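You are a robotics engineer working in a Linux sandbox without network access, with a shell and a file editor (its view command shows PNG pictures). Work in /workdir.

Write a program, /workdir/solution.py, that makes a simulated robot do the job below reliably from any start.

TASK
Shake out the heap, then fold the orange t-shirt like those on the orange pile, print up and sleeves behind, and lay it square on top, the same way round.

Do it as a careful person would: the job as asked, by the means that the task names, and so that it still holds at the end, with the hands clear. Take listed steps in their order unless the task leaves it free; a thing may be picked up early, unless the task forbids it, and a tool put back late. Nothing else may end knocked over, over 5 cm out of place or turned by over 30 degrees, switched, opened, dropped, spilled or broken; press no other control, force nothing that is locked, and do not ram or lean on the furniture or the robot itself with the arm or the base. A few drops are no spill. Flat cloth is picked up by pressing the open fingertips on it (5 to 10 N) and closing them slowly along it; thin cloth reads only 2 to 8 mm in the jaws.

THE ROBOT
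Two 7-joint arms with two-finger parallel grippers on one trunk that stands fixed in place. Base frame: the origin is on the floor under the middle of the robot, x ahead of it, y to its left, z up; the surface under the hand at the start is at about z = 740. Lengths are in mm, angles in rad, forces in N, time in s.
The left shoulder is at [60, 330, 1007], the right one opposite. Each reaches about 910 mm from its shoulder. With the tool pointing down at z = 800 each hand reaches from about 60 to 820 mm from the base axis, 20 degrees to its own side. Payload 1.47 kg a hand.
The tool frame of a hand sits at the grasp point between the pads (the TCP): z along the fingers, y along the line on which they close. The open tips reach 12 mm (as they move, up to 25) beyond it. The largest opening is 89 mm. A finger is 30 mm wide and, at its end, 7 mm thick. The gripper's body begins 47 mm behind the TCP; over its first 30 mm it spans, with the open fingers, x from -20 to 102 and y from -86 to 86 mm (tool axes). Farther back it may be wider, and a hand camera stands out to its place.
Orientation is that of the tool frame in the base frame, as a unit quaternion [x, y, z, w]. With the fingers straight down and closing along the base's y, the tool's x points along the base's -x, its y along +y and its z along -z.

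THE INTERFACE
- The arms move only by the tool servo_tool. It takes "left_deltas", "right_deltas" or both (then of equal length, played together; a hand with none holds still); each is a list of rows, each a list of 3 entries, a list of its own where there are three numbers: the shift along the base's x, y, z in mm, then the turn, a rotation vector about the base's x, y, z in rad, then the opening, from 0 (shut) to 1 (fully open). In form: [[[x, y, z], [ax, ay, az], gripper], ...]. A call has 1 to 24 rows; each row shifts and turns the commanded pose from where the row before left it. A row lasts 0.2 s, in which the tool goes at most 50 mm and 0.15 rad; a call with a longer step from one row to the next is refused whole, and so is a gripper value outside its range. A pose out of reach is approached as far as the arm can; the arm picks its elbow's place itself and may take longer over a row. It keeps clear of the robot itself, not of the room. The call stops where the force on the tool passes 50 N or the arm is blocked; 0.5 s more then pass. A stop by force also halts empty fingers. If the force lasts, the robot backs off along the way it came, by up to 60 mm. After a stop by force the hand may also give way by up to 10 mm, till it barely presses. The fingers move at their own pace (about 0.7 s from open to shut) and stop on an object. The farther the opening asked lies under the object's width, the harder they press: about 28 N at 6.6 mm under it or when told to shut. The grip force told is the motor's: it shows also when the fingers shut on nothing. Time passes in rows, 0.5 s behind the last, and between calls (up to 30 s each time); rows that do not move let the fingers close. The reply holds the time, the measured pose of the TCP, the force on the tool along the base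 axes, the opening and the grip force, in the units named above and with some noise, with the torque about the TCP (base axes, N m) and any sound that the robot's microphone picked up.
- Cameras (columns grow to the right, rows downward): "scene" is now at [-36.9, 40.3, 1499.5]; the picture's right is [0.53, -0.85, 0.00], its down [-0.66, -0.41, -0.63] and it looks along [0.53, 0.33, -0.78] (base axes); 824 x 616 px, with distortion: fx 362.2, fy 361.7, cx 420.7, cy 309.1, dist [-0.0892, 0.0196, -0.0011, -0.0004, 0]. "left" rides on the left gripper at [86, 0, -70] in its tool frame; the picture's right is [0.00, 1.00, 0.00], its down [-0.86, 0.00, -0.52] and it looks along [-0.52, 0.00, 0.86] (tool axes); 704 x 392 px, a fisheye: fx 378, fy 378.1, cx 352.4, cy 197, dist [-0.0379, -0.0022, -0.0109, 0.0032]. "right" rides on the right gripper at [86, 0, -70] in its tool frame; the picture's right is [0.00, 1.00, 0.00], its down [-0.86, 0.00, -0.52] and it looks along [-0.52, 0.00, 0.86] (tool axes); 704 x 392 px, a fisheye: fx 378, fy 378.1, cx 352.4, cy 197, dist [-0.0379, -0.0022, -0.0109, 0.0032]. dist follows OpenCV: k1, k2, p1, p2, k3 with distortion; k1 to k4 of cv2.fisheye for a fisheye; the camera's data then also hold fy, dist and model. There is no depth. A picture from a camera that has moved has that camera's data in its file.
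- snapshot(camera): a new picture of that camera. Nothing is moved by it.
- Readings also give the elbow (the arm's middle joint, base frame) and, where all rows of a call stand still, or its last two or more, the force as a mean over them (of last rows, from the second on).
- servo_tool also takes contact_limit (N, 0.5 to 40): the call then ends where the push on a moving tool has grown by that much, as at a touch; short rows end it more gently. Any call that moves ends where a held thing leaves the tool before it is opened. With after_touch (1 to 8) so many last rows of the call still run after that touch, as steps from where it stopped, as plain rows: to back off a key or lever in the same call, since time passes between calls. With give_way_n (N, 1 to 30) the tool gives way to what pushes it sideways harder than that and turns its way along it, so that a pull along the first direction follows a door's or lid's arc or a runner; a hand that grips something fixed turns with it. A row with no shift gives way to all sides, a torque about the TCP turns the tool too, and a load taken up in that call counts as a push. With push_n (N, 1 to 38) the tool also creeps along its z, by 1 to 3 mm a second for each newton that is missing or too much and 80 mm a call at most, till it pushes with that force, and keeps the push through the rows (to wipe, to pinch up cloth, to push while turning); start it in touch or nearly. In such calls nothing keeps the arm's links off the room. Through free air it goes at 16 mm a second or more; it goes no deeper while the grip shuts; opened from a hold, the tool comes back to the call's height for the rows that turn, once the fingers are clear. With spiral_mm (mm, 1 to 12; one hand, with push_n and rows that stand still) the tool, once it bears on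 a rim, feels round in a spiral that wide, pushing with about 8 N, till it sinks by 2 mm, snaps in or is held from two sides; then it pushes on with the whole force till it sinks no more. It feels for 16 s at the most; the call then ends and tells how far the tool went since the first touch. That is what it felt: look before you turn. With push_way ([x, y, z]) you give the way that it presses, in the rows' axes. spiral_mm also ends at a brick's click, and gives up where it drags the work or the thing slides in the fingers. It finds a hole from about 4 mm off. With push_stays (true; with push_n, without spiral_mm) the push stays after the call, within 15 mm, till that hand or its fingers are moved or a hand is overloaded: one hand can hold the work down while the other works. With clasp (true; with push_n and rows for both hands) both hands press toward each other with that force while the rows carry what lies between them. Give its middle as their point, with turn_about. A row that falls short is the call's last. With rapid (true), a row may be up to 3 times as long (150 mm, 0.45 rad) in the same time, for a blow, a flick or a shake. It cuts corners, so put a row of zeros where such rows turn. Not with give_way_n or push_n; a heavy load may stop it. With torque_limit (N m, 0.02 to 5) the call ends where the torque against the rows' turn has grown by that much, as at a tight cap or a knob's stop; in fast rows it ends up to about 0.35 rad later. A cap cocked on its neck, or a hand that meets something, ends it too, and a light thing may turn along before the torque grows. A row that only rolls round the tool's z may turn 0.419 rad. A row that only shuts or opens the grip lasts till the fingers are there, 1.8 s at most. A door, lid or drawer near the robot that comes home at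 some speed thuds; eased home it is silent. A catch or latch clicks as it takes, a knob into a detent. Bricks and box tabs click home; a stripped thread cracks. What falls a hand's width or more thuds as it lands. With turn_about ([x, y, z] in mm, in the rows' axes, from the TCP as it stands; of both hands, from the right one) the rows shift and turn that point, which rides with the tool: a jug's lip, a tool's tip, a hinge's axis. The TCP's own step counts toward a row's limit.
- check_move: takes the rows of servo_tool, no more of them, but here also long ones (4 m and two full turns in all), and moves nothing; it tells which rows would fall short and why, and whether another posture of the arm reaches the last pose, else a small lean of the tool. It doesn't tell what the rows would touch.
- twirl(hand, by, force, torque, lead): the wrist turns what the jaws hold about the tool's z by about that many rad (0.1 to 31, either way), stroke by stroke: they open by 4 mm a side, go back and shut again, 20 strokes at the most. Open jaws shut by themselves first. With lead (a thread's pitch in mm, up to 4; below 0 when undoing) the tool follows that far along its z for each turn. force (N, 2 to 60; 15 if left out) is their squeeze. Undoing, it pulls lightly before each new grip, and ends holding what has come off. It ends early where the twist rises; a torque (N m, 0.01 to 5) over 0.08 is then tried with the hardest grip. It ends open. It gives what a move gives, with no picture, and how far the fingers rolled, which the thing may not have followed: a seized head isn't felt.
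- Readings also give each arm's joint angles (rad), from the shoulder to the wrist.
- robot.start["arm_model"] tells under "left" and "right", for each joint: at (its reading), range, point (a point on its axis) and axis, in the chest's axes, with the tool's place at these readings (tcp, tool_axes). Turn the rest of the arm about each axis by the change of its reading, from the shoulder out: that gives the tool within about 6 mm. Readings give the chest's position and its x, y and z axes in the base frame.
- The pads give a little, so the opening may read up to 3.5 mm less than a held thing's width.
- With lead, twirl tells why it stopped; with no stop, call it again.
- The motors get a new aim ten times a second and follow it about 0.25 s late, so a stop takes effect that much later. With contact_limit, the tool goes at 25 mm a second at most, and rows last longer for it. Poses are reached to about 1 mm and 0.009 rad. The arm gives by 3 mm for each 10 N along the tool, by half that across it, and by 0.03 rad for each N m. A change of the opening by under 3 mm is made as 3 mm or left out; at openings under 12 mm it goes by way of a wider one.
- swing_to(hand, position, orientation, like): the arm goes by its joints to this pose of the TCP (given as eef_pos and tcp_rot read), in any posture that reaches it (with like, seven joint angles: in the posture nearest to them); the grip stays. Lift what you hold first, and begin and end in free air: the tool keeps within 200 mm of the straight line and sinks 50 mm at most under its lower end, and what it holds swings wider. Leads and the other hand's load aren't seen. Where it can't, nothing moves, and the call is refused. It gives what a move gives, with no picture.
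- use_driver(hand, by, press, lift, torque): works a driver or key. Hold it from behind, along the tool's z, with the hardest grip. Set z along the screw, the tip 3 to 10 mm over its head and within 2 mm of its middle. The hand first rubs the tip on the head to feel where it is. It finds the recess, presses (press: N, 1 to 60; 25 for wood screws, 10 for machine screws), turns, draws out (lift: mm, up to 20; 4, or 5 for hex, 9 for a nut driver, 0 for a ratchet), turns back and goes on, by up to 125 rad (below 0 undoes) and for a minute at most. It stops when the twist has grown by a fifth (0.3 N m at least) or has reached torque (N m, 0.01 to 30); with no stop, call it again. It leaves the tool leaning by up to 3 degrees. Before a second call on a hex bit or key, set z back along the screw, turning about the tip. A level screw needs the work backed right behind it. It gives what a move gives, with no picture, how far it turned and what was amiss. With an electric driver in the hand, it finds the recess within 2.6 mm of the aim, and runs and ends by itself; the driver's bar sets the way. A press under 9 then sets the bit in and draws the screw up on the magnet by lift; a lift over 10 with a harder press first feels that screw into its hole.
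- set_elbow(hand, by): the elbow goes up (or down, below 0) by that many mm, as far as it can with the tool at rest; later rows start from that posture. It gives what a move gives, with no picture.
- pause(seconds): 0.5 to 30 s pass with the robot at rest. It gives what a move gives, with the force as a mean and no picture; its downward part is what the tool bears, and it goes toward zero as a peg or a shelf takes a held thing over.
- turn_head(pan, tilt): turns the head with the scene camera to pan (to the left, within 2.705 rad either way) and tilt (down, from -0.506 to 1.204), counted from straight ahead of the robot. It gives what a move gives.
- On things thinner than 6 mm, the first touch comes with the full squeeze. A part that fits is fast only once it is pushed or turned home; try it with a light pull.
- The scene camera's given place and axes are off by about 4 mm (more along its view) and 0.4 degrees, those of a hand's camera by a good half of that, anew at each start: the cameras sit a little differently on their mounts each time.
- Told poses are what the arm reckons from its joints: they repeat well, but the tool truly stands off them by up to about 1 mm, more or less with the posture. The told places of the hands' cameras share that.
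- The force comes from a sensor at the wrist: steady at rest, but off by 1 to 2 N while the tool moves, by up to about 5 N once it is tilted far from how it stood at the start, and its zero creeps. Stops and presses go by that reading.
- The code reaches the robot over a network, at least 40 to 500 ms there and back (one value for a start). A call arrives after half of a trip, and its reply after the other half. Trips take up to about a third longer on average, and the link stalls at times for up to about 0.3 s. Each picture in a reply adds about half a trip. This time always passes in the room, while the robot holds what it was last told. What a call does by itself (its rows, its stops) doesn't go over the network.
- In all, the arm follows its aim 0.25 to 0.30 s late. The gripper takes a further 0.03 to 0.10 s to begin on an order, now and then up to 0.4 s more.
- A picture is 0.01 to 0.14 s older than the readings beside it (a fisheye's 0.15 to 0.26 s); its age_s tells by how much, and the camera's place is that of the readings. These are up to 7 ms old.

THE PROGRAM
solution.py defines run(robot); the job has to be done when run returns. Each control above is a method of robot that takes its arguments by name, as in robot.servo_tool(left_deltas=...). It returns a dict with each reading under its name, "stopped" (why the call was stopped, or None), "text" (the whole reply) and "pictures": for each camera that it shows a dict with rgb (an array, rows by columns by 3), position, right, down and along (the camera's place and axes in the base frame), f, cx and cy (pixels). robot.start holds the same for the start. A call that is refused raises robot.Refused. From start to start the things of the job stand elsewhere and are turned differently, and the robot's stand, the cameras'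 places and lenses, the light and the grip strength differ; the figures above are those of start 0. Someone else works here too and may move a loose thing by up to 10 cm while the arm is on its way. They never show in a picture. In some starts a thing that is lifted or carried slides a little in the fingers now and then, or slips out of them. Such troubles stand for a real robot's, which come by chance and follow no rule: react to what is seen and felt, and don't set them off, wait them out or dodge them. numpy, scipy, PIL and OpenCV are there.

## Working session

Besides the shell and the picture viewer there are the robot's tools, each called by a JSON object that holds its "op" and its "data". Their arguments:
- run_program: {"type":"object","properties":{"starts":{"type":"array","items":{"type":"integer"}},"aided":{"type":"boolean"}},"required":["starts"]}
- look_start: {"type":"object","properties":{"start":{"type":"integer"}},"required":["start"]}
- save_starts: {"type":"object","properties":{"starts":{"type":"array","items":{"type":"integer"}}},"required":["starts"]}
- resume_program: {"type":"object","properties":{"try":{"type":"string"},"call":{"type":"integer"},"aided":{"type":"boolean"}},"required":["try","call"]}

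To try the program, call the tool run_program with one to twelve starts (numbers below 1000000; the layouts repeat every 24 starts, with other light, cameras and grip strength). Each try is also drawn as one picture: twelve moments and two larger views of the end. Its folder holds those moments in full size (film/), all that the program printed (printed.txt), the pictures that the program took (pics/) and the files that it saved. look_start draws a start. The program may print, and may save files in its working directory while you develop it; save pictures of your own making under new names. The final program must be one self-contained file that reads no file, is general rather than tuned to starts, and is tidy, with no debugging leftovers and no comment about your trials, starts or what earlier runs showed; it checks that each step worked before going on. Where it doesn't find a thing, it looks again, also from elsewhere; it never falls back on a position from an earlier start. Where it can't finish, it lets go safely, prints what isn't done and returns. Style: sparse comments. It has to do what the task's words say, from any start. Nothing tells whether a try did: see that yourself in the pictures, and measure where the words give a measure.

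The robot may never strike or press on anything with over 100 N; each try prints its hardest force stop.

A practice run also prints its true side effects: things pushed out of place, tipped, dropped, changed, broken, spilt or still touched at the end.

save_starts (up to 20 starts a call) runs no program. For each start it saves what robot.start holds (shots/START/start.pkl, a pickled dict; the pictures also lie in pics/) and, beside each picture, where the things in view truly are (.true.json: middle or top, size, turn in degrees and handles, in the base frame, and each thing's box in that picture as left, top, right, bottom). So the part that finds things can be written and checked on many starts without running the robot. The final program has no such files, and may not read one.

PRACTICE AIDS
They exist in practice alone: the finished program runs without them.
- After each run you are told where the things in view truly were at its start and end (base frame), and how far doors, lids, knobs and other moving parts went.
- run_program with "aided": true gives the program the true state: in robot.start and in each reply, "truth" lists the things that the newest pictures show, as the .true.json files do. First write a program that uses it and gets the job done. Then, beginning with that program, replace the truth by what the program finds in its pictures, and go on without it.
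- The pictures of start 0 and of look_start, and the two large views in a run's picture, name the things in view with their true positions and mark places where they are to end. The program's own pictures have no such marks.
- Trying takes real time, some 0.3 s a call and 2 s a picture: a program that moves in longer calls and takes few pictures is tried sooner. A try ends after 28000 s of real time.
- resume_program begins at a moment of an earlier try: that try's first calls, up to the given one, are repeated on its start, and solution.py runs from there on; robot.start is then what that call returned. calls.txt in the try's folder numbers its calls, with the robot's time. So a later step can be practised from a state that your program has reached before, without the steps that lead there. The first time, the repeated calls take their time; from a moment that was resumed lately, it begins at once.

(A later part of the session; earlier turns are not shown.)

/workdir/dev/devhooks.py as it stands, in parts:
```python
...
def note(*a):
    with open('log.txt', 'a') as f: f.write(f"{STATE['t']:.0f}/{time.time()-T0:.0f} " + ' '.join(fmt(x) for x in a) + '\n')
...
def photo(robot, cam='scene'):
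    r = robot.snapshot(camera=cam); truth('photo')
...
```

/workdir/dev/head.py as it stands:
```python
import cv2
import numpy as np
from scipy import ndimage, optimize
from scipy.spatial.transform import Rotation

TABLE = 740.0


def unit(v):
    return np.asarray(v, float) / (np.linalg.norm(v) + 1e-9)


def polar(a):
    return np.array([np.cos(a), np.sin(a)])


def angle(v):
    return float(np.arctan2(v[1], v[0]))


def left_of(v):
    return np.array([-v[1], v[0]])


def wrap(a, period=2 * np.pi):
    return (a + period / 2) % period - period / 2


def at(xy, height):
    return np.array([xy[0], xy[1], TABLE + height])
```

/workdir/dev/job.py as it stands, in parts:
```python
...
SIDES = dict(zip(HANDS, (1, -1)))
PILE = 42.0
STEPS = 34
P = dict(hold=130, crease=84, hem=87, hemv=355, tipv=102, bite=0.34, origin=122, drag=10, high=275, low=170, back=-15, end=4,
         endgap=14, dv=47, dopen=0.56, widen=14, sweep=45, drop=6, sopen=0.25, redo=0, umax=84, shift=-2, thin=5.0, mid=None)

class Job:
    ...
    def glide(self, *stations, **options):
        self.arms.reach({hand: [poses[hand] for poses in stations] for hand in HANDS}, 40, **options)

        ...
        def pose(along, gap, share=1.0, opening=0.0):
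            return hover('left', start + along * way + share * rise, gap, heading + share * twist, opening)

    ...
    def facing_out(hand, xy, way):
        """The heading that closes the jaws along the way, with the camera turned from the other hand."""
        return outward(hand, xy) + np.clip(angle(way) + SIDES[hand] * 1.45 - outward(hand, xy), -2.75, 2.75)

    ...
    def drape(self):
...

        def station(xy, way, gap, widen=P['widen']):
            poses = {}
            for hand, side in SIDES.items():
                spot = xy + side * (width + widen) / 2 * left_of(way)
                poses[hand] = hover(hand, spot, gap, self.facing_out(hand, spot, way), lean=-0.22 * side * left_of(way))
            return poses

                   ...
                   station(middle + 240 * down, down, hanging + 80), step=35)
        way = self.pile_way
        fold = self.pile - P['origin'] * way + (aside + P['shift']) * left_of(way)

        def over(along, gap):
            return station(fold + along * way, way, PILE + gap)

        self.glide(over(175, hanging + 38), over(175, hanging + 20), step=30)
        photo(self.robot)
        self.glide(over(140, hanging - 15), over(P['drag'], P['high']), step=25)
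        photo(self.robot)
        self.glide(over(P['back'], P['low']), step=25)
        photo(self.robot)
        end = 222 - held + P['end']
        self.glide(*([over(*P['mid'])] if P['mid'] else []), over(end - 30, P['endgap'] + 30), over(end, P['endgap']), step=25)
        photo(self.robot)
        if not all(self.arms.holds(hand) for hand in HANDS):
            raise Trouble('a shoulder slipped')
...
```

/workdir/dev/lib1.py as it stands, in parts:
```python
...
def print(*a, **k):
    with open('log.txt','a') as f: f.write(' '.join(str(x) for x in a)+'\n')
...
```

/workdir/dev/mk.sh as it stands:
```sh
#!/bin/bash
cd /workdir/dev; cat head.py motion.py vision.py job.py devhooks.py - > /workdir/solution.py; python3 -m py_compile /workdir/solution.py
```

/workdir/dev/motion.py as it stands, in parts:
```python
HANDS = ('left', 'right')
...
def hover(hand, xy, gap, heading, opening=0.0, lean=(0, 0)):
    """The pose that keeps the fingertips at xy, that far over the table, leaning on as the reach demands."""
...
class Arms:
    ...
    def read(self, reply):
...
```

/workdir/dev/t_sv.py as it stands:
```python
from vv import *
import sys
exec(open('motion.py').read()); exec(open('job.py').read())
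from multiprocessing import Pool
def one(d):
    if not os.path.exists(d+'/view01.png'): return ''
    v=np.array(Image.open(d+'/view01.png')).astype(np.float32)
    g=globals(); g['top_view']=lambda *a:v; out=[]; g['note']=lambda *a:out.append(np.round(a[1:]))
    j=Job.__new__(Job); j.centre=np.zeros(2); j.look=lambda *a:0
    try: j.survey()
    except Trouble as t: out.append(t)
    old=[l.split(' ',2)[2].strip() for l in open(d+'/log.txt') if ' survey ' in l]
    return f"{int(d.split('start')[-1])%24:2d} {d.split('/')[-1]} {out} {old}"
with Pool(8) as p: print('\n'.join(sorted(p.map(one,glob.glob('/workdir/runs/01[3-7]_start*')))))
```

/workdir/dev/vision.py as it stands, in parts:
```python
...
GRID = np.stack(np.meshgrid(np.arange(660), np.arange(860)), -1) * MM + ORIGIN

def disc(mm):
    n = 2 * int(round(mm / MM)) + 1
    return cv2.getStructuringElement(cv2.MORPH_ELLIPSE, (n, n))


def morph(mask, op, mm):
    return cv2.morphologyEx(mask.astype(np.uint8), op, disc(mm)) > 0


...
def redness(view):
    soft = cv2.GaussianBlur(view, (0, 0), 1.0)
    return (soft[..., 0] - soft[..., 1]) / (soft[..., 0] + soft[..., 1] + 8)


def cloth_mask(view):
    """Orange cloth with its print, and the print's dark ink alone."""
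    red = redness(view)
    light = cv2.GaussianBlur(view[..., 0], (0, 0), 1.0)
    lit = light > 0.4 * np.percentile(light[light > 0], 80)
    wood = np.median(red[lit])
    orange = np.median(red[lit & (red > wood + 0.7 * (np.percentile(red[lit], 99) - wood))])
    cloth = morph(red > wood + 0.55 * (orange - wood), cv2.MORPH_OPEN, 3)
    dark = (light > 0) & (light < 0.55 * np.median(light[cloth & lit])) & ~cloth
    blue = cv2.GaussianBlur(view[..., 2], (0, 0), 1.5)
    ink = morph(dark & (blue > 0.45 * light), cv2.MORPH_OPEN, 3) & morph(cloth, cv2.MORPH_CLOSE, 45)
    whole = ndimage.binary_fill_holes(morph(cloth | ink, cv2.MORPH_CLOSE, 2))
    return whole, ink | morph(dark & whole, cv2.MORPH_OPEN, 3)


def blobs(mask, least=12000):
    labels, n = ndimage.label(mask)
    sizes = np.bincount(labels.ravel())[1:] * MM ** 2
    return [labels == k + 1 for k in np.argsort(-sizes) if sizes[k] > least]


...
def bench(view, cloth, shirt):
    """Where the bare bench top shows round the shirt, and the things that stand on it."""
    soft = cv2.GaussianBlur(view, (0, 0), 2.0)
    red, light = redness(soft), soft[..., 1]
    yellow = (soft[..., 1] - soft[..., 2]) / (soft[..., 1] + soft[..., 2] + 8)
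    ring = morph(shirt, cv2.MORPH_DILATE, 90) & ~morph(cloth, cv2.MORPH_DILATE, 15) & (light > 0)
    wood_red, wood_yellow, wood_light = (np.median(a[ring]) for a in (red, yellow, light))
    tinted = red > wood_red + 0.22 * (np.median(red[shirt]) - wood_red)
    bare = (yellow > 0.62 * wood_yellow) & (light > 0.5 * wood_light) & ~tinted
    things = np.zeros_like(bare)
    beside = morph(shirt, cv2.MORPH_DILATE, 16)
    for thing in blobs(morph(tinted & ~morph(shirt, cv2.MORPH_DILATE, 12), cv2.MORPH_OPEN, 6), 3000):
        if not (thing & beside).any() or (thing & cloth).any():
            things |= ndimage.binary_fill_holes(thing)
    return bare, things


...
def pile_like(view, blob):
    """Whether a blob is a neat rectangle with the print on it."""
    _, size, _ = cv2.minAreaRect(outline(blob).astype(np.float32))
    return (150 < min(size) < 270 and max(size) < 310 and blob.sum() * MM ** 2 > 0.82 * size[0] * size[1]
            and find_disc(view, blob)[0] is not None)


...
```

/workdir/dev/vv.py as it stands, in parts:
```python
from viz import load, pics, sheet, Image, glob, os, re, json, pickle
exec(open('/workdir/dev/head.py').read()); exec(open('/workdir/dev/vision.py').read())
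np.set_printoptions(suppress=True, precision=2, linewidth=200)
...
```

View /tmp/v.png

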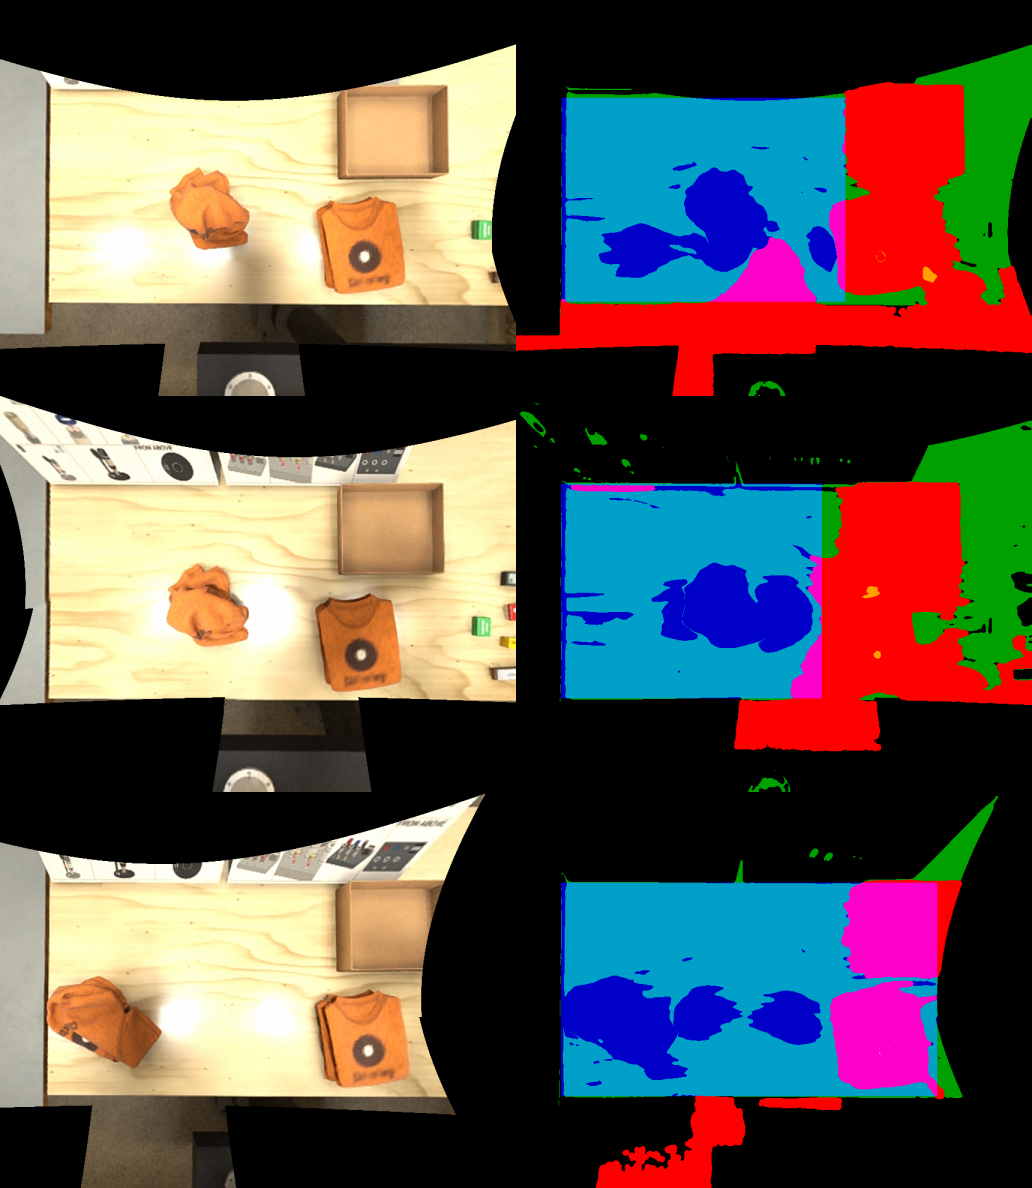

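```bash
cd /workdir/dev; cat > /tmp/s.py <<'E'
import sys
sys.path.insert(0,'/workdir/dev')
from vv import *
from multiprocessing import Pool
def one(d):
    out=[]
    for n in (1,2):
        f=f'{d}/view{n:02d}.png'
        if not os.path.exists(f): continue
        view=cv2.imread(f)[...,::-1].astype(np.float32)
        cloth,ink=cloth_mask(view); found=blobs(cloth)
        piles=[b for b in found if pile_like(view,b)]; heaps=[b for b in found if not any(b is p for p in piles)]
        if not(piles and heaps): continue
        shirt=heaps[0]; c=GRID[piles[0]].mean(0)
        soft=cv2.GaussianBlur(view,(0,0),2.0); red=redness(soft)
        ring=morph(shirt,cv2.MORPH_DILATE,90)&~morph(cloth,cv2.MORPH_DILATE,15)&(soft[...,1]>0)
        X,Y=GRID[...,0],GRID[...,1]
        near=c[0]-100
        free=(X>near+20)&(X<near+400)&(Y>c[1]+160)&(Y<c[1]+650)&~morph(cloth,cv2.MORPH_DILATE,25)&(soft[...,1]>0)
        tray=(abs(X-c[0]-265)<50)&(abs(Y-c[1]+35)<60)&(soft[...,1]>0)
        w=np.median(red[ring]); s=np.median(red[shirt])
        un=ring&(soft[...,0]<245)
        out.append(f"{d.split('/')[-1]:14s} {n} clip {1-un.sum()/ring.sum():.2f} wood {w:.3f} unclipped {np.median(red[un]) if un.any() else 0:.3f} shirt {s:.3f} free99 {np.percentile(red[free],99):.3f} tray {np.percentile(red[tray],[10,50]).round(3) if tray.any() else 0} | rel free {(np.percentile(red[free],99)-w)/(s-w):.2f} tray {((np.percentile(red[tray],[10,50])-w)/(s-w)).round(2) if tray.any() else 0}")
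    return '\n'.join(out)
with Pool(8) as p: L='\n'.join(p.map(one,glob.glob('/workdir/runs/01[4-9]_start*'))).split('\n')
L=[l for l in L if l]
L.sort(key=lambda l:float(l.split()[3]))
print('\n'.join(L[:12])); print('...'); print('\n'.join(L[12:-30:5])); print('...'); print('\n'.join(L[-30:]))
E
python3 /tmp/s.py
```

```text
015_start26    1 clip 0.00 wood 0.088 unclipped 0.088 shirt 0.308 free99 0.110 tray [0.16 0.16] | rel free 0.10 tray [0.33 0.35]
015_start26    2 clip 0.00 wood 0.085 unclipped 0.085 shirt 0.313 free99 0.112 tray [0.16 0.17] | rel free 0.12 tray [0.34 0.35]
018_start101   2 clip 0.00 wood 0.076 unclipped 0.076 shirt 0.301 free99 0.102 tray [0.15 0.15] | rel free 0.12 tray [0.32 0.34]
018_start100   1 clip 0.00 wood 0.098 unclipped 0.098 shirt 0.317 free99 0.123 tray [0.17 0.18] | rel free 0.11 tray [0.33 0.36]
018_start100   2 clip 0.00 wood 0.092 unclipped 0.092 shirt 0.316 free99 0.120 tray [0.17 0.17] | rel free 0.13 tray [0.35 0.37]
016_start61    1 clip 0.00 wood 0.086 unclipped 0.086 shirt 0.309 free99 0.115 tray [0.16 0.16] | rel free 0.13 tray [0.32 0.34]
016_start61    2 clip 0.00 wood 0.085 unclipped 0.085 shirt 0.312 free99 0.108 tray [0.16 0.16] | rel free 0.10 tray [0.32 0.34]
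017_start86    1 clip 0.00 wood 0.082 unclipped 0.082 shirt 0.310 free99 0.102 tray [0.15 0.16] | rel free 0.09 tray [0.31 0.33]
017_start86    2 clip 0.00 wood 0.082 unclipped 0.082 shirt 0.308 free99 0.111 tray [0.15 0.16] | rel free 0.13 tray [0.33 0.35]
014_start14    1 clip 0.00 wood 0.093 unclipped 0.093 shirt 0.326 free99 0.117 tray [0.16 0.17] | rel free 0.10 tray [0.29 0.31]
014_start14    2 clip 0.00 wood 0.092 unclipped 0.092 shirt 0.315 free99 0.125 tray [0.16 0.17] | rel free 0.15 tray [0.32 0.34]
018_start97    1 clip 0.00 wood 0.090 unclipped 0.090 shirt 0.322 free99 0.108 tray [0.16 0.17] | rel free 0.08 tray [0.31 0.33]
...
018_start97    2 clip 0.00 wood 0.086 unclipped 0.086 shirt 0.312 free99 0.115 tray [0.17 0.17] | rel free 0.13 tray [0.35 0.36]
016_start66    1 clip 0.00 wood 0.089 unclipped 0.089 shirt 0.317 free99 0.112 tray [0.15 0.15] | rel free 0.10 tray [0.26 0.27]
017_start73    2 clip 0.00 wood 0.083 unclipped 0.083 shirt 0.308 free99 0.115 tray [0.17 0.17] | rel free 0.14 tray [0.37 0.38]
016_start52    2 clip 0.00 wood 0.070 unclipped 0.070 shirt 0.296 free99 0.096 tray [0.15 0.15] | rel free 0.12 tray [0.35 0.36]
015_start25    1 clip 0.00 wood 0.118 unclipped 0.118 shirt 0.350 free99 0.136 tray [0.19 0.2 ] | rel free 0.08 tray [0.32 0.33]
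017_start81    2 clip 0.00 wood 0.090 unclipped 0.090 shirt 0.317 free99 0.121 tray [0.17 0.17] | rel free 0.14 tray [0.34 0.36]
014_start8     1 clip 0.00 wood 0.090 unclipped 0.090 shirt 0.314 free99 0.119 tray [0.16 0.17] | rel free 0.13 tray [0.33 0.34]
015_start30    2 clip 0.00 wood 0.074 unclipped 0.074 shirt 0.300 free99 0.106 tray [0.15 0.15] | rel free 0.14 tray [0.32 0.35]
019_start133   1 clip 0.00 wood 0.086 unclipped 0.086 shirt 0.309 free99 0.115 tray [0.16 0.16] | rel free 0.13 tray [0.33 0.35]
019_start132   2 clip 0.00 wood 0.085 unclipped 0.085 shirt 0.314 free99 0.115 tray [0.16 0.16] | rel free 0.13 tray [0.33 0.34]
016_start55    2 clip 0.00 wood 0.060 unclipped 0.060 shirt 0.282 free99 0.088 tray [0.14 0.15] | rel free 0.12 tray [0.37 0.39]
019_start129   2 clip 0.00 wood 0.097 unclipped 0.097 shirt 0.324 free99 0.126 tray [0.17 0.18] | rel free 0.13 tray [0.34 0.35]
014_start0     1 clip 0.00 wood 0.082 unclipped 0.082 shirt 0.316 free99 0.099 tray [0.14 0.15] | rel free 0.07 tray [0.27 0.28]
019_start120   2 clip 0.00 wood 0.084 unclipped 0.084 shirt 0.308 free99 0.112 tray [0.16 0.16] | rel free 0.12 tray [0.33 0.35]
017_start78    1 clip 0.00 wood 0.059 unclipped 0.059 shirt 0.271 free99 0.083 tray [0.12 0.13] | rel free 0.11 tray [0.31 0.33]
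019_start128   1 clip 0.00 wood 0.058 unclipped 0.058 shirt 0.282 free99 0.087 tray [0.13 0.13] | rel free 0.13 tray [0.31 0.33]
019_start140   2 clip 0.00 wood 0.078 unclipped 0.078 shirt 0.301 free99 0.102 tray [0.15 0.16] | rel free 0.11 tray [0.34 0.36]
016_start63    2 clip 0.00 wood 0.086 unclipped 0.086 shirt 0.309 free99 0.116 tray [0.16 0.17] | rel free 0.14 tray [0.34 0.36]
019_start139   1 clip 0.00 wood 0.048 unclipped 0.048 shirt 0.263 free99 0.067 tray [0.12 0.12] | rel free 0.09 tray [0.31 0.34]
018_start103   2 clip 0.00 wood 0.075 unclipped 0.075 shirt 0.303 free99 0.097 tray [0.16 0.16] | rel free 0.10 tray [0.36 0.38]
016_start67    2 clip 0.00 wood 0.068 unclipped 0.068 shirt 0.290 free99 0.105 tray [0.14 0.15] | rel free 0.17 tray [0.35 0.38]
...
019_start122   1 clip 0.00 wood 0.080 unclipped 0.080 shirt 0.295 free99 0.106 tray [0.14 0.15] | rel free 0.12 tray [0.3  0.31]
018_start102   1 clip 0.00 wood 0.093 unclipped 0.093 shirt 0.302 free99 0.118 tray [0.16 0.17] | rel free 0.12 tray [0.33 0.34]
018_start102   2 clip 0.00 wood 0.089 unclipped 0.089 shirt 0.311 free99 0.124 tray [0.17 0.17] | rel free 0.16 tray [0.35 0.38]
014_start3     2 clip 0.01 wood 0.068 unclipped 0.068 shirt 0.292 free99 0.089 tray [0.14 0.15] | rel free 0.09 tray [0.33 0.35]
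014_start5     2 clip 0.01 wood 0.074 unclipped 0.074 shirt 0.293 free99 0.095 tray [0.14 0.14] | rel free 0.10 tray [0.29 0.3 ]
018_start104   1 clip 0.01 wood 0.076 unclipped 0.076 shirt 0.296 free99 0.102 tray [0.14 0.15] | rel free 0.12 tray [0.31 0.32]
017_start83    2 clip 0.01 wood 0.078 unclipped 0.078 shirt 0.297 free99 0.102 tray [0.16 0.16] | rel free 0.11 tray [0.36 0.38]
015_start28    1 clip 0.01 wood 0.074 unclipped 0.074 shirt 0.293 free99 0.102 tray [0.15 0.15] | rel free 0.13 tray [0.35 0.37]
018_start101   1 clip 0.02 wood 0.075 unclipped 0.075 shirt 0.289 free99 0.106 tray [0.15 0.15] | rel free 0.15 tray [0.35 0.37]
015_start45    1 clip 0.02 wood 0.097 unclipped 0.097 shirt 0.308 free99 0.125 tray [0.17 0.17] | rel free 0.14 tray [0.33 0.35]
014_start16    2 clip 0.02 wood 0.059 unclipped 0.059 shirt 0.278 free99 0.089 tray [0.12 0.13] | rel free 0.14 tray [0.29 0.31]
014_start3     1 clip 0.03 wood 0.069 unclipped 0.070 shirt 0.280 free99 0.094 tray [0.14 0.14] | rel free 0.12 tray [0.34 0.36]
014_start10    1 clip 0.03 wood 0.093 unclipped 0.094 shirt 0.303 free99 0.115 tray [0.16 0.17] | rel free 0.11 tray [0.33 0.34]
018_start109   2 clip 0.04 wood 0.069 unclipped 0.070 shirt 0.289 free99 0.098 tray [0.14 0.14] | rel free 0.13 tray [0.3  0.31]
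014_start10    2 clip 0.05 wood 0.092 unclipped 0.092 shirt 0.309 free99 0.114 tray [0.16 0.17] | rel free 0.11 tray [0.32 0.34]
017_start79    1 clip 0.12 wood 0.047 unclipped 0.048 shirt 0.261 free99 0.064 tray [0.11 0.12] | rel free 0.08 tray [0.3  0.32]
014_start5     1 clip 0.16 wood 0.063 unclipped 0.064 shirt 0.272 free99 0.106 tray [0.14 0.14] | rel free 0.21 tray [0.35 0.37]
015_start28    2 clip 0.16 wood 0.067 unclipped 0.069 shirt 0.289 free99 0.096 tray [0.15 0.15] | rel free 0.13 tray [0.36 0.38]
018_start98    2 clip 0.16 wood 0.085 unclipped 0.087 shirt 0.303 free99 0.111 tray [0.16 0.17] | rel free 0.12 tray [0.36 0.37]
017_start83    1 clip 0.17 wood 0.084 unclipped 0.087 shirt 0.301 free99 0.110 tray [0.15 0.16] | rel free 0.12 tray [0.31 0.34]
016_start59    1 clip 0.20 wood 0.098 unclipped 0.102 shirt 0.317 free99 0.129 tray [0.16 0.17] | rel free 0.14 tray [0.3  0.32]
019_start122   2 clip 0.22 wood 0.080 unclipped 0.082 shirt 0.296 free99 0.105 tray [0.16 0.16] | rel free 0.12 tray [0.35 0.37]
014_start17    2 clip 0.23 wood 0.103 unclipped 0.105 shirt 0.322 free99 0.122 tray [0.17 0.17] | rel free 0.09 tray [0.3  0.32]
016_start59    2 clip 0.31 wood 0.086 unclipped 0.095 shirt 0.308 free99 0.119 tray [0.16 0.17] | rel free 0.15 tray [0.35 0.38]
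019_start127   2 clip 0.33 wood 0.078 unclipped 0.084 shirt 0.293 free99 0.105 tray [0.16 0.16] | rel free 0.12 tray [0.37 0.39]
018_start98    1 clip 0.35 wood 0.084 unclipped 0.090 shirt 0.300 free99 0.109 tray [0.15 0.15] | rel free 0.11 tray [0.3  0.32]
018_start109   1 clip 0.42 wood 0.067 unclipped 0.073 shirt 0.290 free99 0.105 tray [0.14 0.14] | rel free 0.17 tray [0.3  0.31]
014_start17    1 clip 0.75 wood 0.083 unclipped 0.097 shirt 0.305 free99 0.126 tray [0.17 0.17] | rel free 0.19 tray [0.37 0.39]
019_start126   1 clip 0.87 wood 0.000 unclipped 0.069 shirt 0.238 free99 0.082 tray [0.11 0.11] | rel free 0.34 tray [0.45 0.48]
019_start126   2 clip 1.00 wood 0.000 unclipped 0.015 shirt 0.247 free99 0.063 tray [0.13 0.14] | rel free 0.25 tray [0.52 0.55]
```

```bash
cd /workdir/dev; python3 - <<'E'
s=open('job.py').read()
old=s[s.index("        def station(xy, way, gap, widen=P['widen']):"):s.index("        photo(self.robot)\n        if not all(self.arms.holds")]
new='''        tilts = {hand: np.linalg.norm(self.arms.pose[hand][4:6]) for hand in HANDS}
        note('tilts', list(tilts.values()))

        def station(xy, way, gap, inward=1.0):
            poses = {}
            for hand, side in SIDES.items():
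                spot = xy + side * (width + P['widen']) / 2 * left_of(way)
                lean = -(tilts[hand] + inward * P['in_' + hand]) * side * left_of(way)
                poses[hand] = hover(hand, spot, gap, self.facing_out(hand, spot, way), lean=lean)
            return poses

        self.glide(*[station(middle + ahead * down - right * left_of(down), down, gap if gap < 300 else hanging + gap - 375, min(1, gap / 220))
                     for ahead, right, gap in P['lift']], step=35)
        way = self.pile_way
        fold = self.pile - P['origin'] * way + (aside + P['shift']) * left_of(way)

        def over(along, gap, inward=1.0):
            return station(fold + along * way, way, PILE + gap, inward)

        self.glide(over(175, hanging + 38), over(175, hanging + 20), step=30)
        photo(self.robot)
        self.glide(over(140, hanging - 15), over(P['drag'], P['high']), step=25)
        photo(self.robot)
        self.glide(over(P['back'], P['low']), step=25)
        photo(self.robot)
        end = 222 - held + P['end']
        self.glide(over(*P['mid'], 0.5), over(end - 30, P['endgap'] + 30, 0), over(end, P['endgap'], 0), step=25)
'''
s=s.replace(old,new)
s=s.replace("shift=-2, thin=5.0, mid=None)","shift=1, thin=5.0, mid=(75, 125),\n         in_left=0, in_right=0, lift=[(10, 0, 50), (40, 0, 220), (80, 0, 385), (80, 100, 445)])")
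s=s.replace("low=170, back=-15","low=172, back=-18")
open('job.py','w').write(s)
s=open('vision.py').read()
s=s.replace("    wood = np.median(red[lit])\n","    wood = max(np.median(red[lit]), PALEST_WOOD)\n")
s=s.replace("    tinted = red > wood_red + 0.22","    wood_red = max(wood_red, PALEST_WOOD)\n    tinted = red > wood_red + 0.22")
s=s.replace("\n\n\ndef disc(mm)","\nPALEST_WOOD = 0.045  # overexposed wood reads less red than this\n\n\ndef disc(mm)",1)
open('vision.py','w').write(s)
E
sed -i "s#runs/01\[3-7\]_start#runs/01[3-9]_start#" t_sv.py; python3 t_sv.py | awk '{print}' | cut -c1-130 | awk 'NR%1==0' | grep -v "^$" | awk '{k=$1; if(k!=p) printf "\n%s:",k; p=k; printf " %s", $6}' ; python3 t_sv.py | grep -E "126|Trouble"
```

```text
 786.])] 786.])] 782.])] 786.])] 788.])] 783.])]
1: 788.])] 788.])] 782.])] 788.])] 794.])] 786.])]
2: 838.])] 832.])] 844.])] 842.])] 838.])]
3: 741.])] 741.])] 740.])]
4: 843.])] 836.])] 840.])] 834.])] 840.])]
5: 741.])] 741.])] 740.])] 735.])]
6: 836.])] 834.])] 837.])] 848.])] 846.])]
7: 836.])] 837.])] 836.])] 831.])]
8: 740.])] 740.])] 742.])] 740.])] 738.])]
9: 789.])] 789.])] 790.])] 783.])] 783.])]
10: 735.])] 734.])]
11: 843.])] 840.])] 840.])] 840.])] 838.])]
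12: 786.])] 778.])] 790.])]
13: 736.])] 735.])] 732.])]
14: 783.])] 783.])] 789.])] 788.])]
15: 786.])] 788.])]
16: 834.])] 834.])]
17: 736.])] 738.])]
18: 783.])]
19: 832.])] 832.])] 842.])] 842.])] 836.])] 840.])] 830.])]
20: 788.])]
21: 736.])]
22: 837.])]
23: 837.])] 837.])] 6 019_start126 [array([290., 804., 172., 846.])] ['294 830 274 846']
```

```bash
cd /workdir/dev; cat > vary.py <<'E'
ORDER=[163,187,211,146,150,151,166,167,155,160,165,159]
def VARY(k, t):
    d=dict(redo=0,steps=11,press=0)
    d['in_right']=(0,0.15,0.3)[k%3]; d['in_left']=(0,0.1)[k//6]
    d['lift']=([(10,0,50),(20,30,220),(40,120,395),(60,170,445)],[(10,0,50),(40,0,220),(80,0,385),(80,100,445)])[k%2]
    return d
E
cat vary.py main1.py | ./mk.sh; python3 fake.py 014_start8 187 | cut -c1-200 | tail -12
```

```text
126/4 pinch [[3 0 8] [3 0 8]]
126/4 drape 142 -6.27e-15 54.4
126/4 tilts [0.2 0.2]
137/4 truth photo [[0 0 0] [0 0 0] [0 0 0] [0 0 0]] [0 0 0] 0 0
141/4 truth photo [[0 0 0] [0 0 0] [0 0 0] [0 0 0]] [0 0 0] 0 0
143/4 truth photo [[0 0 0] [0 0 0] [0 0 0] [0 0 0]] [0 0 0] 0 0
148/4 truth photo [[0 0 0] [0 0 0] [0 0 0] [0 0 0]] [0 0 0] 0 0
155/4 view 11
155/5 faults [-91.6 101 -104 130] 6.72 36.6 0.973 0.038
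155/5 truth end [[0 0 0] [0 0 0] [0 0 0] [0 0 0]] [0 0 0] 0 0
155/5 shares [0.587 0.929 0.948 0.678]
```

{"op": "run_program", "data": {"starts": [163,187,211,146,150,151,166,167,155,160,165,159], "aided": true}}

```text
start 163: the program ran to its end; ended at 207 s after 104 calls; force stops 0; side effects: none; picture: runs/020_start163/film.png
truly, at the start (base frame, mm): orange t-shirt middle [469.0, 434.0, 772.0], its own corners (two of the hem, then the upper outer ends) [[472.0, 372.0, 742.0], [472.0, 421.0, 741.0], [565.0, 466.0, 741.0], [398.0, 386.0, 741.0]], the middle of its top edge [490.0, 522.0, 744.0], 20% lying open; folded orange t-shirt middle [396.0, 113.0, 771.0], turned -96.0 degrees; folded orange t-shirt middle [406.0, 111.0, 750.0], turned -98.0 degrees; card tray middle [665.0, 5.0, 762.0], turned -90.0 degrees; earplug case middle [430.0, -245.0, 749.0], turned -2.0 degrees
truly, at the end (base frame, mm): orange t-shirt middle [401.0, 116.0, 794.0], its own corners (two of the hem, then the upper outer ends) [[460.0, 127.0, 789.0], [471.0, 80.0, 786.0], [448.0, 132.0, 789.0], [457.0, 74.0, 797.0]], the middle of its top edge [488.0, 93.0, 807.0], 28% lying open; folded orange t-shirt middle [396.0, 113.0, 771.0], turned -96.0 degrees; folded orange t-shirt middle [406.0, 111.0, 750.0], turned -98.0 degrees
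truly, parts that move: blue box inner wall turns from 90 (shut) to 0 (open) degrees: -0 at the start, -0 to -0 on the way, -0 at the end; blue box wall top turns from 90 (shut) to 0 (open) degrees: -0 at the start, -0 to -0 on the way, -0 at the end

start 187: the program ran to its end; ended at 200 s after 104 calls; force stops 0; side effects: none; picture: runs/020_start187/film.png
truly, at the start (base frame, mm): orange t-shirt middle [469.0, 434.0, 772.0], its own corners (two of the hem, then the upper outer ends) [[472.0, 372.0, 742.0], [471.0, 421.0, 741.0], [565.0, 466.0, 741.0], [398.0, 387.0, 741.0]], the middle of its top edge [490.0, 523.0, 744.0], 20% lying open; folded orange t-shirt middle [396.0, 114.0, 771.0], turned -95.0 degrees; folded orange t-shirt middle [406.0, 111.0, 750.0], turned -98.0 degrees; card tray middle [665.0, 5.0, 762.0], turned -90.0 degrees; earplug case middle [430.0, -245.0, 749.0], turned -2.0 degrees
truly, at the end (base frame, mm): orange t-shirt middle [392.0, 118.0, 794.0], its own corners (two of the hem, then the upper outer ends) [[451.0, 109.0, 790.0], [468.0, 77.0, 787.0], [431.0, 122.0, 790.0], [433.0, 72.0, 796.0]], the middle of its top edge [509.0, 98.0, 782.0], 28% lying open; folded orange t-shirt middle [396.0, 114.0, 771.0], turned -95.0 degrees; folded orange t-shirt middle [406.0, 111.0, 750.0], turned -98.0 degrees
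truly, parts that move: blue box inner wall turns from 90 (shut) to 0 (open) degrees: -0 at the start, -0 to -0 on the way, -0 at the end; blue box wall top turns from 90 (shut) to 0 (open) degrees: -0 at the start, -0 to -0 on the way, -0 at the end

start 211: the program ran to its end; ended at 225 s after 108 calls; force stops 0; side effects: none; picture: runs/020_start211/film.png
truly, at the start (base frame, mm): orange t-shirt middle [469.0, 434.0, 772.0], its own corners (two of the hem, then the upper outer ends) [[472.0, 372.0, 742.0], [472.0, 421.0, 741.0], [565.0, 466.0, 741.0], [398.0, 386.0, 741.0]], the middle of its top edge [490.0, 522.0, 744.0], 20% lying open; folded orange t-shirt middle [396.0, 113.0, 771.0], turned -96.0 degrees; folded orange t-shirt middle [406.0, 111.0, 750.0], turned -98.0 degrees; earplug case middle [430.0, -245.0, 749.0], turned -2.0 degrees
truly, at the end (base frame, mm): orange t-shirt middle [391.0, 119.0, 794.0], its own corners (two of the hem, then the upper outer ends) [[432.0, 122.0, 790.0], [441.0, 91.0, 787.0], [444.0, 124.0, 785.0], [463.0, 86.0, 794.0]], the middle of its top edge [460.0, 101.0, 814.0], 27% lying open; folded orange t-shirt middle [396.0, 113.0, 771.0], turned -96.0 degrees; folded orange t-shirt middle [406.0, 111.0, 750.0], turned -98.0 degrees
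truly, parts that move: blue box inner wall turns from 90 (shut) to 0 (open) degrees: -0 at the start, -0 to -0 on the way, -0 at the end; blue box wall top turns from 90 (shut) to 0 (open) degrees: -0 at the start, -0 to -0 on the way, -0 at the end

start 146: the program ran to its end; ended at 184 s after 104 calls; force stops 0; side effects: none; picture: runs/020_start146/film.png
truly, at the start (base frame, mm): orange t-shirt middle [469.0, 434.0, 772.0], its own corners (two of the hem, then the upper outer ends) [[472.0, 372.0, 742.0], [472.0, 421.0, 741.0], [565.0, 466.0, 741.0], [398.0, 386.0, 741.0]], the middle of its top edge [490.0, 522.0, 744.0], 20% lying open; folded orange t-shirt middle [387.0, 42.0, 771.0], turned -88.0 degrees; folded orange t-shirt middle [398.0, 47.0, 750.0], turned -90.0 degrees; card tray middle [660.0, 10.0, 762.0], turned -88.0 degrees; earplug case middle [430.0, -245.0, 749.0], turned -2.0 degrees
truly, at the end (base frame, mm): orange t-shirt middle [384.0, 47.0, 794.0], its own corners (two of the hem, then the upper outer ends) [[454.0, 72.0, 788.0], [452.0, -9.0, 783.0], [404.0, 72.0, 794.0], [433.0, 3.0, 805.0]], the middle of its top edge [497.0, 33.0, 783.0], 29% lying open; folded orange t-shirt middle [387.0, 42.0, 771.0], turned -88.0 degrees; folded orange t-shirt middle [398.0, 47.0, 750.0], turned -90.0 degrees
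truly, parts that move: blue box inner wall turns from 90 (shut) to 0 (open) degrees: -0 at the start, -0 to -0 on the way, -0 at the end; blue box wall top turns from 90 (shut) to 0 (open) degrees: -0 at the start, -0 to -0 on the way, -0 at the end

start 150: the program ran to its end; ended at 199 s after 108 calls; force stops 0; side effects: none; picture: runs/020_start150/film.png
truly, at the start (base frame, mm): orange t-shirt middle [519.0, 434.0, 772.0], its own corners (two of the hem, then the upper outer ends) [[522.0, 372.0, 742.0], [522.0, 421.0, 741.0], [615.0, 466.0, 741.0], [448.0, 386.0, 741.0]], the middle of its top edge [540.0, 522.0, 744.0], 20% lying open; folded orange t-shirt middle [442.0, 63.0, 771.0], turned -82.0 degrees; folded orange t-shirt middle [454.0, 73.0, 750.0], turned -85.0 degrees; card tray middle [712.0, -8.0, 762.0], turned -89.0 degrees; earplug case middle [480.0, -245.0, 749.0], turned -2.0 degrees
truly, at the end (base frame, mm): orange t-shirt middle [434.0, 70.0, 795.0], its own corners (two of the hem, then the upper outer ends) [[504.0, 94.0, 786.0], [518.0, 82.0, 790.0], [478.0, 88.0, 790.0], [482.0, 27.0, 796.0]], the middle of its top edge [544.0, 66.0, 783.0], 27% lying open; folded orange t-shirt middle [442.0, 63.0, 771.0], turned -82.0 degrees; folded orange t-shirt middle [454.0, 73.0, 750.0], turned -85.0 degrees
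truly, parts that move: blue box inner wall turns from 90 (shut) to 0 (open) degrees: -0 at the start, -0 to -0 on the way, -0 at the end; blue box wall top turns from 90 (shut) to 0 (open) degrees: -0 at the start, -0 to -0 on the way, -0 at the end

start 151: the program ran to its end; ended at 207 s after 108 calls; force stops 0; side effects: none; picture: runs/020_start151/film.png
truly, at the start (base frame, mm): orange t-shirt middle [469.0, 434.0, 772.0], its own corners (two of the hem, then the upper outer ends) [[472.0, 372.0, 742.0], [472.0, 421.0, 741.0], [565.0, 466.0, 741.0], [398.0, 386.0, 741.0]], the middle of its top edge [490.0, 522.0, 744.0], 20% lying open; folded orange t-shirt middle [404.0, 36.0, 771.0], turned -96.0 degrees; folded orange t-shirt middle [413.0, 33.0, 750.0], turned -98.0 degrees; card tray middle [665.0, 5.0, 762.0], turned -90.0 degrees; earplug case middle [430.0, -245.0, 749.0], turned -2.0 degrees; valve carton middle [390.0, -335.0, 752.0], turned -94.0 degrees; pick tin middle [468.0, -340.0, 749.0], turned -85.0 degrees; guitar tuner middle [547.0, -335.0, 748.0], turned -93.0 degrees
truly, at the end (base frame, mm): orange t-shirt middle [398.0, 37.0, 794.0], its own corners (two of the hem, then the upper outer ends) [[472.0, 51.0, 790.0], [478.0, -17.0, 788.0], [428.0, 63.0, 791.0], [448.0, -6.0, 795.0]], the middle of its top edge [506.0, 12.0, 783.0], 29% lying open; folded orange t-shirt middle [404.0, 36.0, 771.0], turned -96.0 degrees; folded orange t-shirt middle [413.0, 33.0, 750.0], turned -98.0 degrees
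truly, parts that move: blue box inner wall turns from 90 (shut) to 0 (open) degrees: -0 at the start, -0 to -0 on the way, -0 at the end; blue box wall top turns from 90 (shut) to 0 (open) degrees: -0 at the start, -0 to -0 on the way, -0 at the end

start 166: the program ran to its end; ended at 275 s after 133 calls; force stops 0; side effects: none; picture: runs/020_start166/film.png
truly, at the start (base frame, mm): orange t-shirt middle [491.0, 426.0, 772.0], its own corners (two of the hem, then the upper outer ends) [[488.0, 488.0, 742.0], [488.0, 439.0, 741.0], [395.0, 395.0, 741.0], [562.0, 474.0, 741.0]], the middle of its top edge [470.0, 338.0, 744.0], 20% lying open; folded orange t-shirt middle [383.0, 68.0, 771.0], turned -85.0 degrees; folded orange t-shirt middle [395.0, 76.0, 750.0], turned -88.0 degrees; card tray middle [653.0, 5.0, 762.0], turned -89.0 degrees; earplug case middle [430.0, -245.0, 749.0], turned -2.0 degrees
truly, at the end (base frame, mm): orange t-shirt middle [385.0, 68.0, 794.0], its own corners (two of the hem, then the upper outer ends) [[435.0, 76.0, 791.0], [445.0, 35.0, 789.0], [434.0, 98.0, 792.0], [448.0, 39.0, 795.0]], the middle of its top edge [472.0, 84.0, 821.0], 28% lying open; folded orange t-shirt middle [383.0, 68.0, 771.0], turned -85.0 degrees; folded orange t-shirt middle [395.0, 76.0, 750.0], turned -88.0 degrees
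truly, parts that move: blue box inner wall turns from 90 (shut) to 0 (open) degrees: -0 at the start, -0 to -0 on the way, -0 at the end; blue box wall top turns from 90 (shut) to 0 (open) degrees: -0 at the start, -0 to -0 on the way, -0 at the end

start 167: the program ran to its end; ended at 250 s after 109 calls; force stops 0; side effects: none; picture: runs/020_start167/film.png
truly, at the start (base frame, mm): orange t-shirt middle [491.0, 426.0, 772.0], its own corners (two of the hem, then the upper outer ends) [[488.0, 488.0, 742.0], [488.0, 439.0, 741.0], [395.0, 394.0, 741.0], [562.0, 474.0, 741.0]], the middle of its top edge [470.0, 338.0, 744.0], 20% lying open; folded orange t-shirt middle [405.0, 9.0, 771.0], turned -92.0 degrees; folded orange t-shirt middle [415.0, 11.0, 750.0], turned -94.0 degrees; card tray middle [665.0, 5.0, 762.0], turned -90.0 degrees; earplug case middle [430.0, -245.0, 749.0], turned -2.0 degrees
truly, at the end (base frame, mm): orange t-shirt middle [433.0, 417.0, 747.0], its own corners (two of the hem, then the upper outer ends) [[671.0, 519.0, 742.0], [583.0, 237.0, 742.0], [321.0, 210.0, 741.0], [365.0, 666.0, 746.0]], the middle of its top edge [288.0, 426.0, 742.0], 81% lying open; folded orange t-shirt middle [399.0, 7.0, 771.0], turned -92.0 degrees; folded orange t-shirt middle [409.0, 8.0, 750.0], turned -94.0 degrees; card tray middle [665.0, 5.0, 762.0], turned -90.0 degrees
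truly, parts that move: blue box inner wall turns from 90 (shut) to 0 (open) degrees: -0 at the start, -0 to -0 on the way, -0 at the end; blue box wall top turns from 90 (shut) to 0 (open) degrees: -0 at the start, -0 to -0 on the way, -0 at the end

start 155: the program ran to its end; ended at 210 s after 104 calls; force stops 0; side effects: none; picture: runs/020_start155/film.png
truly, at the start (base frame, mm): orange t-shirt middle [419.0, 434.0, 772.0], its own corners (two of the hem, then the upper outer ends) [[422.0, 372.0, 742.0], [422.0, 421.0, 741.0], [515.0, 466.0, 741.0], [348.0, 386.0, 741.0]], the middle of its top edge [440.0, 522.0, 744.0], 20% lying open; folded orange t-shirt middle [355.0, 47.0, 771.0], turned -88.0 degrees; folded orange t-shirt middle [365.0, 52.0, 750.0], turned -91.0 degrees; card tray middle [615.0, 5.0, 762.0], turned -90.0 degrees; earplug case middle [380.0, -245.0, 749.0], turned -2.0 degrees; guitar tuner middle [497.0, -335.0, 748.0], turned -93.0 degrees
truly, at the end (base frame, mm): orange t-shirt middle [348.0, 56.0, 794.0], its own corners (two of the hem, then the upper outer ends) [[403.0, 63.0, 788.0], [414.0, 48.0, 789.0], [402.0, 70.0, 792.0], [403.0, 20.0, 795.0]], the middle of its top edge [465.0, 45.0, 783.0], 28% lying open; folded orange t-shirt middle [355.0, 47.0, 771.0], turned -88.0 degrees; folded orange t-shirt middle [365.0, 52.0, 750.0], turned -91.0 degrees
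truly, parts that move: blue box inner wall turns from 90 (shut) to 0 (open) degrees: -0 at the start, -0 to -0 on the way, -0 at the end; blue box wall top turns from 90 (shut) to 0 (open) degrees: -0 at the start, -0 to -0 on the way, -0 at the end

start 160: the program ran to its end; ended at 287 s after 129 calls; force stops 0; side effects: none; picture: runs/020_start160/film.png
truly, at the start (base frame, mm): orange t-shirt middle [491.0, 426.0, 772.0], its own corners (two of the hem, then the upper outer ends) [[488.0, 488.0, 742.0], [488.0, 439.0, 741.0], [395.0, 395.0, 741.0], [562.0, 474.0, 741.0]], the middle of its top edge [470.0, 338.0, 744.0], 20% lying open; folded orange t-shirt middle [399.0, -13.0, 771.0], turned -83.0 degrees; folded orange t-shirt middle [410.0, -4.0, 750.0], turned -86.0 degrees
truly, at the end (base frame, mm): orange t-shirt middle [392.0, -23.0, 795.0], its own corners (two of the hem, then the upper outer ends) [[463.0, -27.0, 791.0], [459.0, -41.0, 791.0], [429.0, -2.0, 798.0], [456.0, -45.0, 797.0]], the middle of its top edge [508.0, -1.0, 783.0], 28% lying open; folded orange t-shirt middle [399.0, -13.0, 771.0], turned -83.0 degrees; folded orange t-shirt middle [410.0, -4.0, 750.0], turned -86.0 degrees
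truly, parts that move: blue box inner wall turns from 90 (shut) to 0 (open) degrees: -0 at the start, -0 to -0 on the way, -0 at the end; blue box wall top turns from 90 (shut) to 0 (open) degrees: -0 at the start, -0 to -0 on the way, -0 at the end; blue box front wall turns from 90 (shut) to 0 (open) degrees: -0 at the start, -0 to -0 on the way, -0 at the end

start 165: the program ran to its end; ended at 194 s after 104 calls; force stops 0; side effects: none; picture: runs/020_start165/film.png
truly, at the start (base frame, mm): orange t-shirt middle [569.0, 334.0, 772.0], its own corners (two of the hem, then the upper outer ends) [[572.0, 272.0, 742.0], [571.0, 321.0, 741.0], [665.0, 366.0, 741.0], [498.0, 287.0, 741.0]], the middle of its top edge [590.0, 423.0, 744.0], 20% lying open; folded orange t-shirt middle [486.0, -35.0, 771.0], turned -93.0 degrees; folded orange t-shirt middle [496.0, -35.0, 750.0], turned -96.0 degrees
truly, at the end (base frame, mm): orange t-shirt middle [495.0, 18.0, 787.0], its own corners (two of the hem, then the upper outer ends) [[554.0, -4.0, 794.0], [562.0, -40.0, 789.0], [539.0, 2.0, 792.0], [604.0, 92.0, 746.0]], the middle of its top edge [588.0, 80.0, 754.0], 31% lying open; folded orange t-shirt middle [486.0, -35.0, 771.0], turned -93.0 degrees; folded orange t-shirt middle [496.0, -35.0, 750.0], turned -96.0 degrees
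truly, parts that move: blue box inner wall turns from 90 (shut) to 0 (open) degrees: -0 at the start, -0 to -0 on the way, -0 at the end

start 159: the program ran to its end; ended at 256 s after 125 calls; force stops 0; side effects: none; picture: runs/020_start159/film.png
truly, at the start (base frame, mm): orange t-shirt middle [541.0, 376.0, 772.0], its own corners (two of the hem, then the upper outer ends) [[538.0, 438.0, 742.0], [538.0, 389.0, 741.0], [445.0, 344.0, 741.0], [612.0, 424.0, 741.0]], the middle of its top edge [520.0, 288.0, 744.0], 20% lying open; folded orange t-shirt middle [451.0, 24.0, 771.0], turned -96.0 degrees; folded orange t-shirt middle [461.0, 22.0, 750.0], turned -98.0 degrees; card tray middle [715.0, -45.0, 762.0], turned -90.0 degrees; earplug case middle [480.0, -295.0, 749.0], turned -2.0 degrees
truly, at the end (base frame, mm): orange t-shirt middle [458.0, 36.0, 794.0], its own corners (two of the hem, then the upper outer ends) [[515.0, 51.0, 789.0], [514.0, 11.0, 789.0], [496.0, 64.0, 790.0], [498.0, -15.0, 799.0]], the middle of its top edge [570.0, -5.0, 770.0], 29% lying open; folded orange t-shirt middle [451.0, 24.0, 771.0], turned -96.0 degrees; folded orange t-shirt middle [461.0, 22.0, 750.0], turned -98.0 degrees
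```

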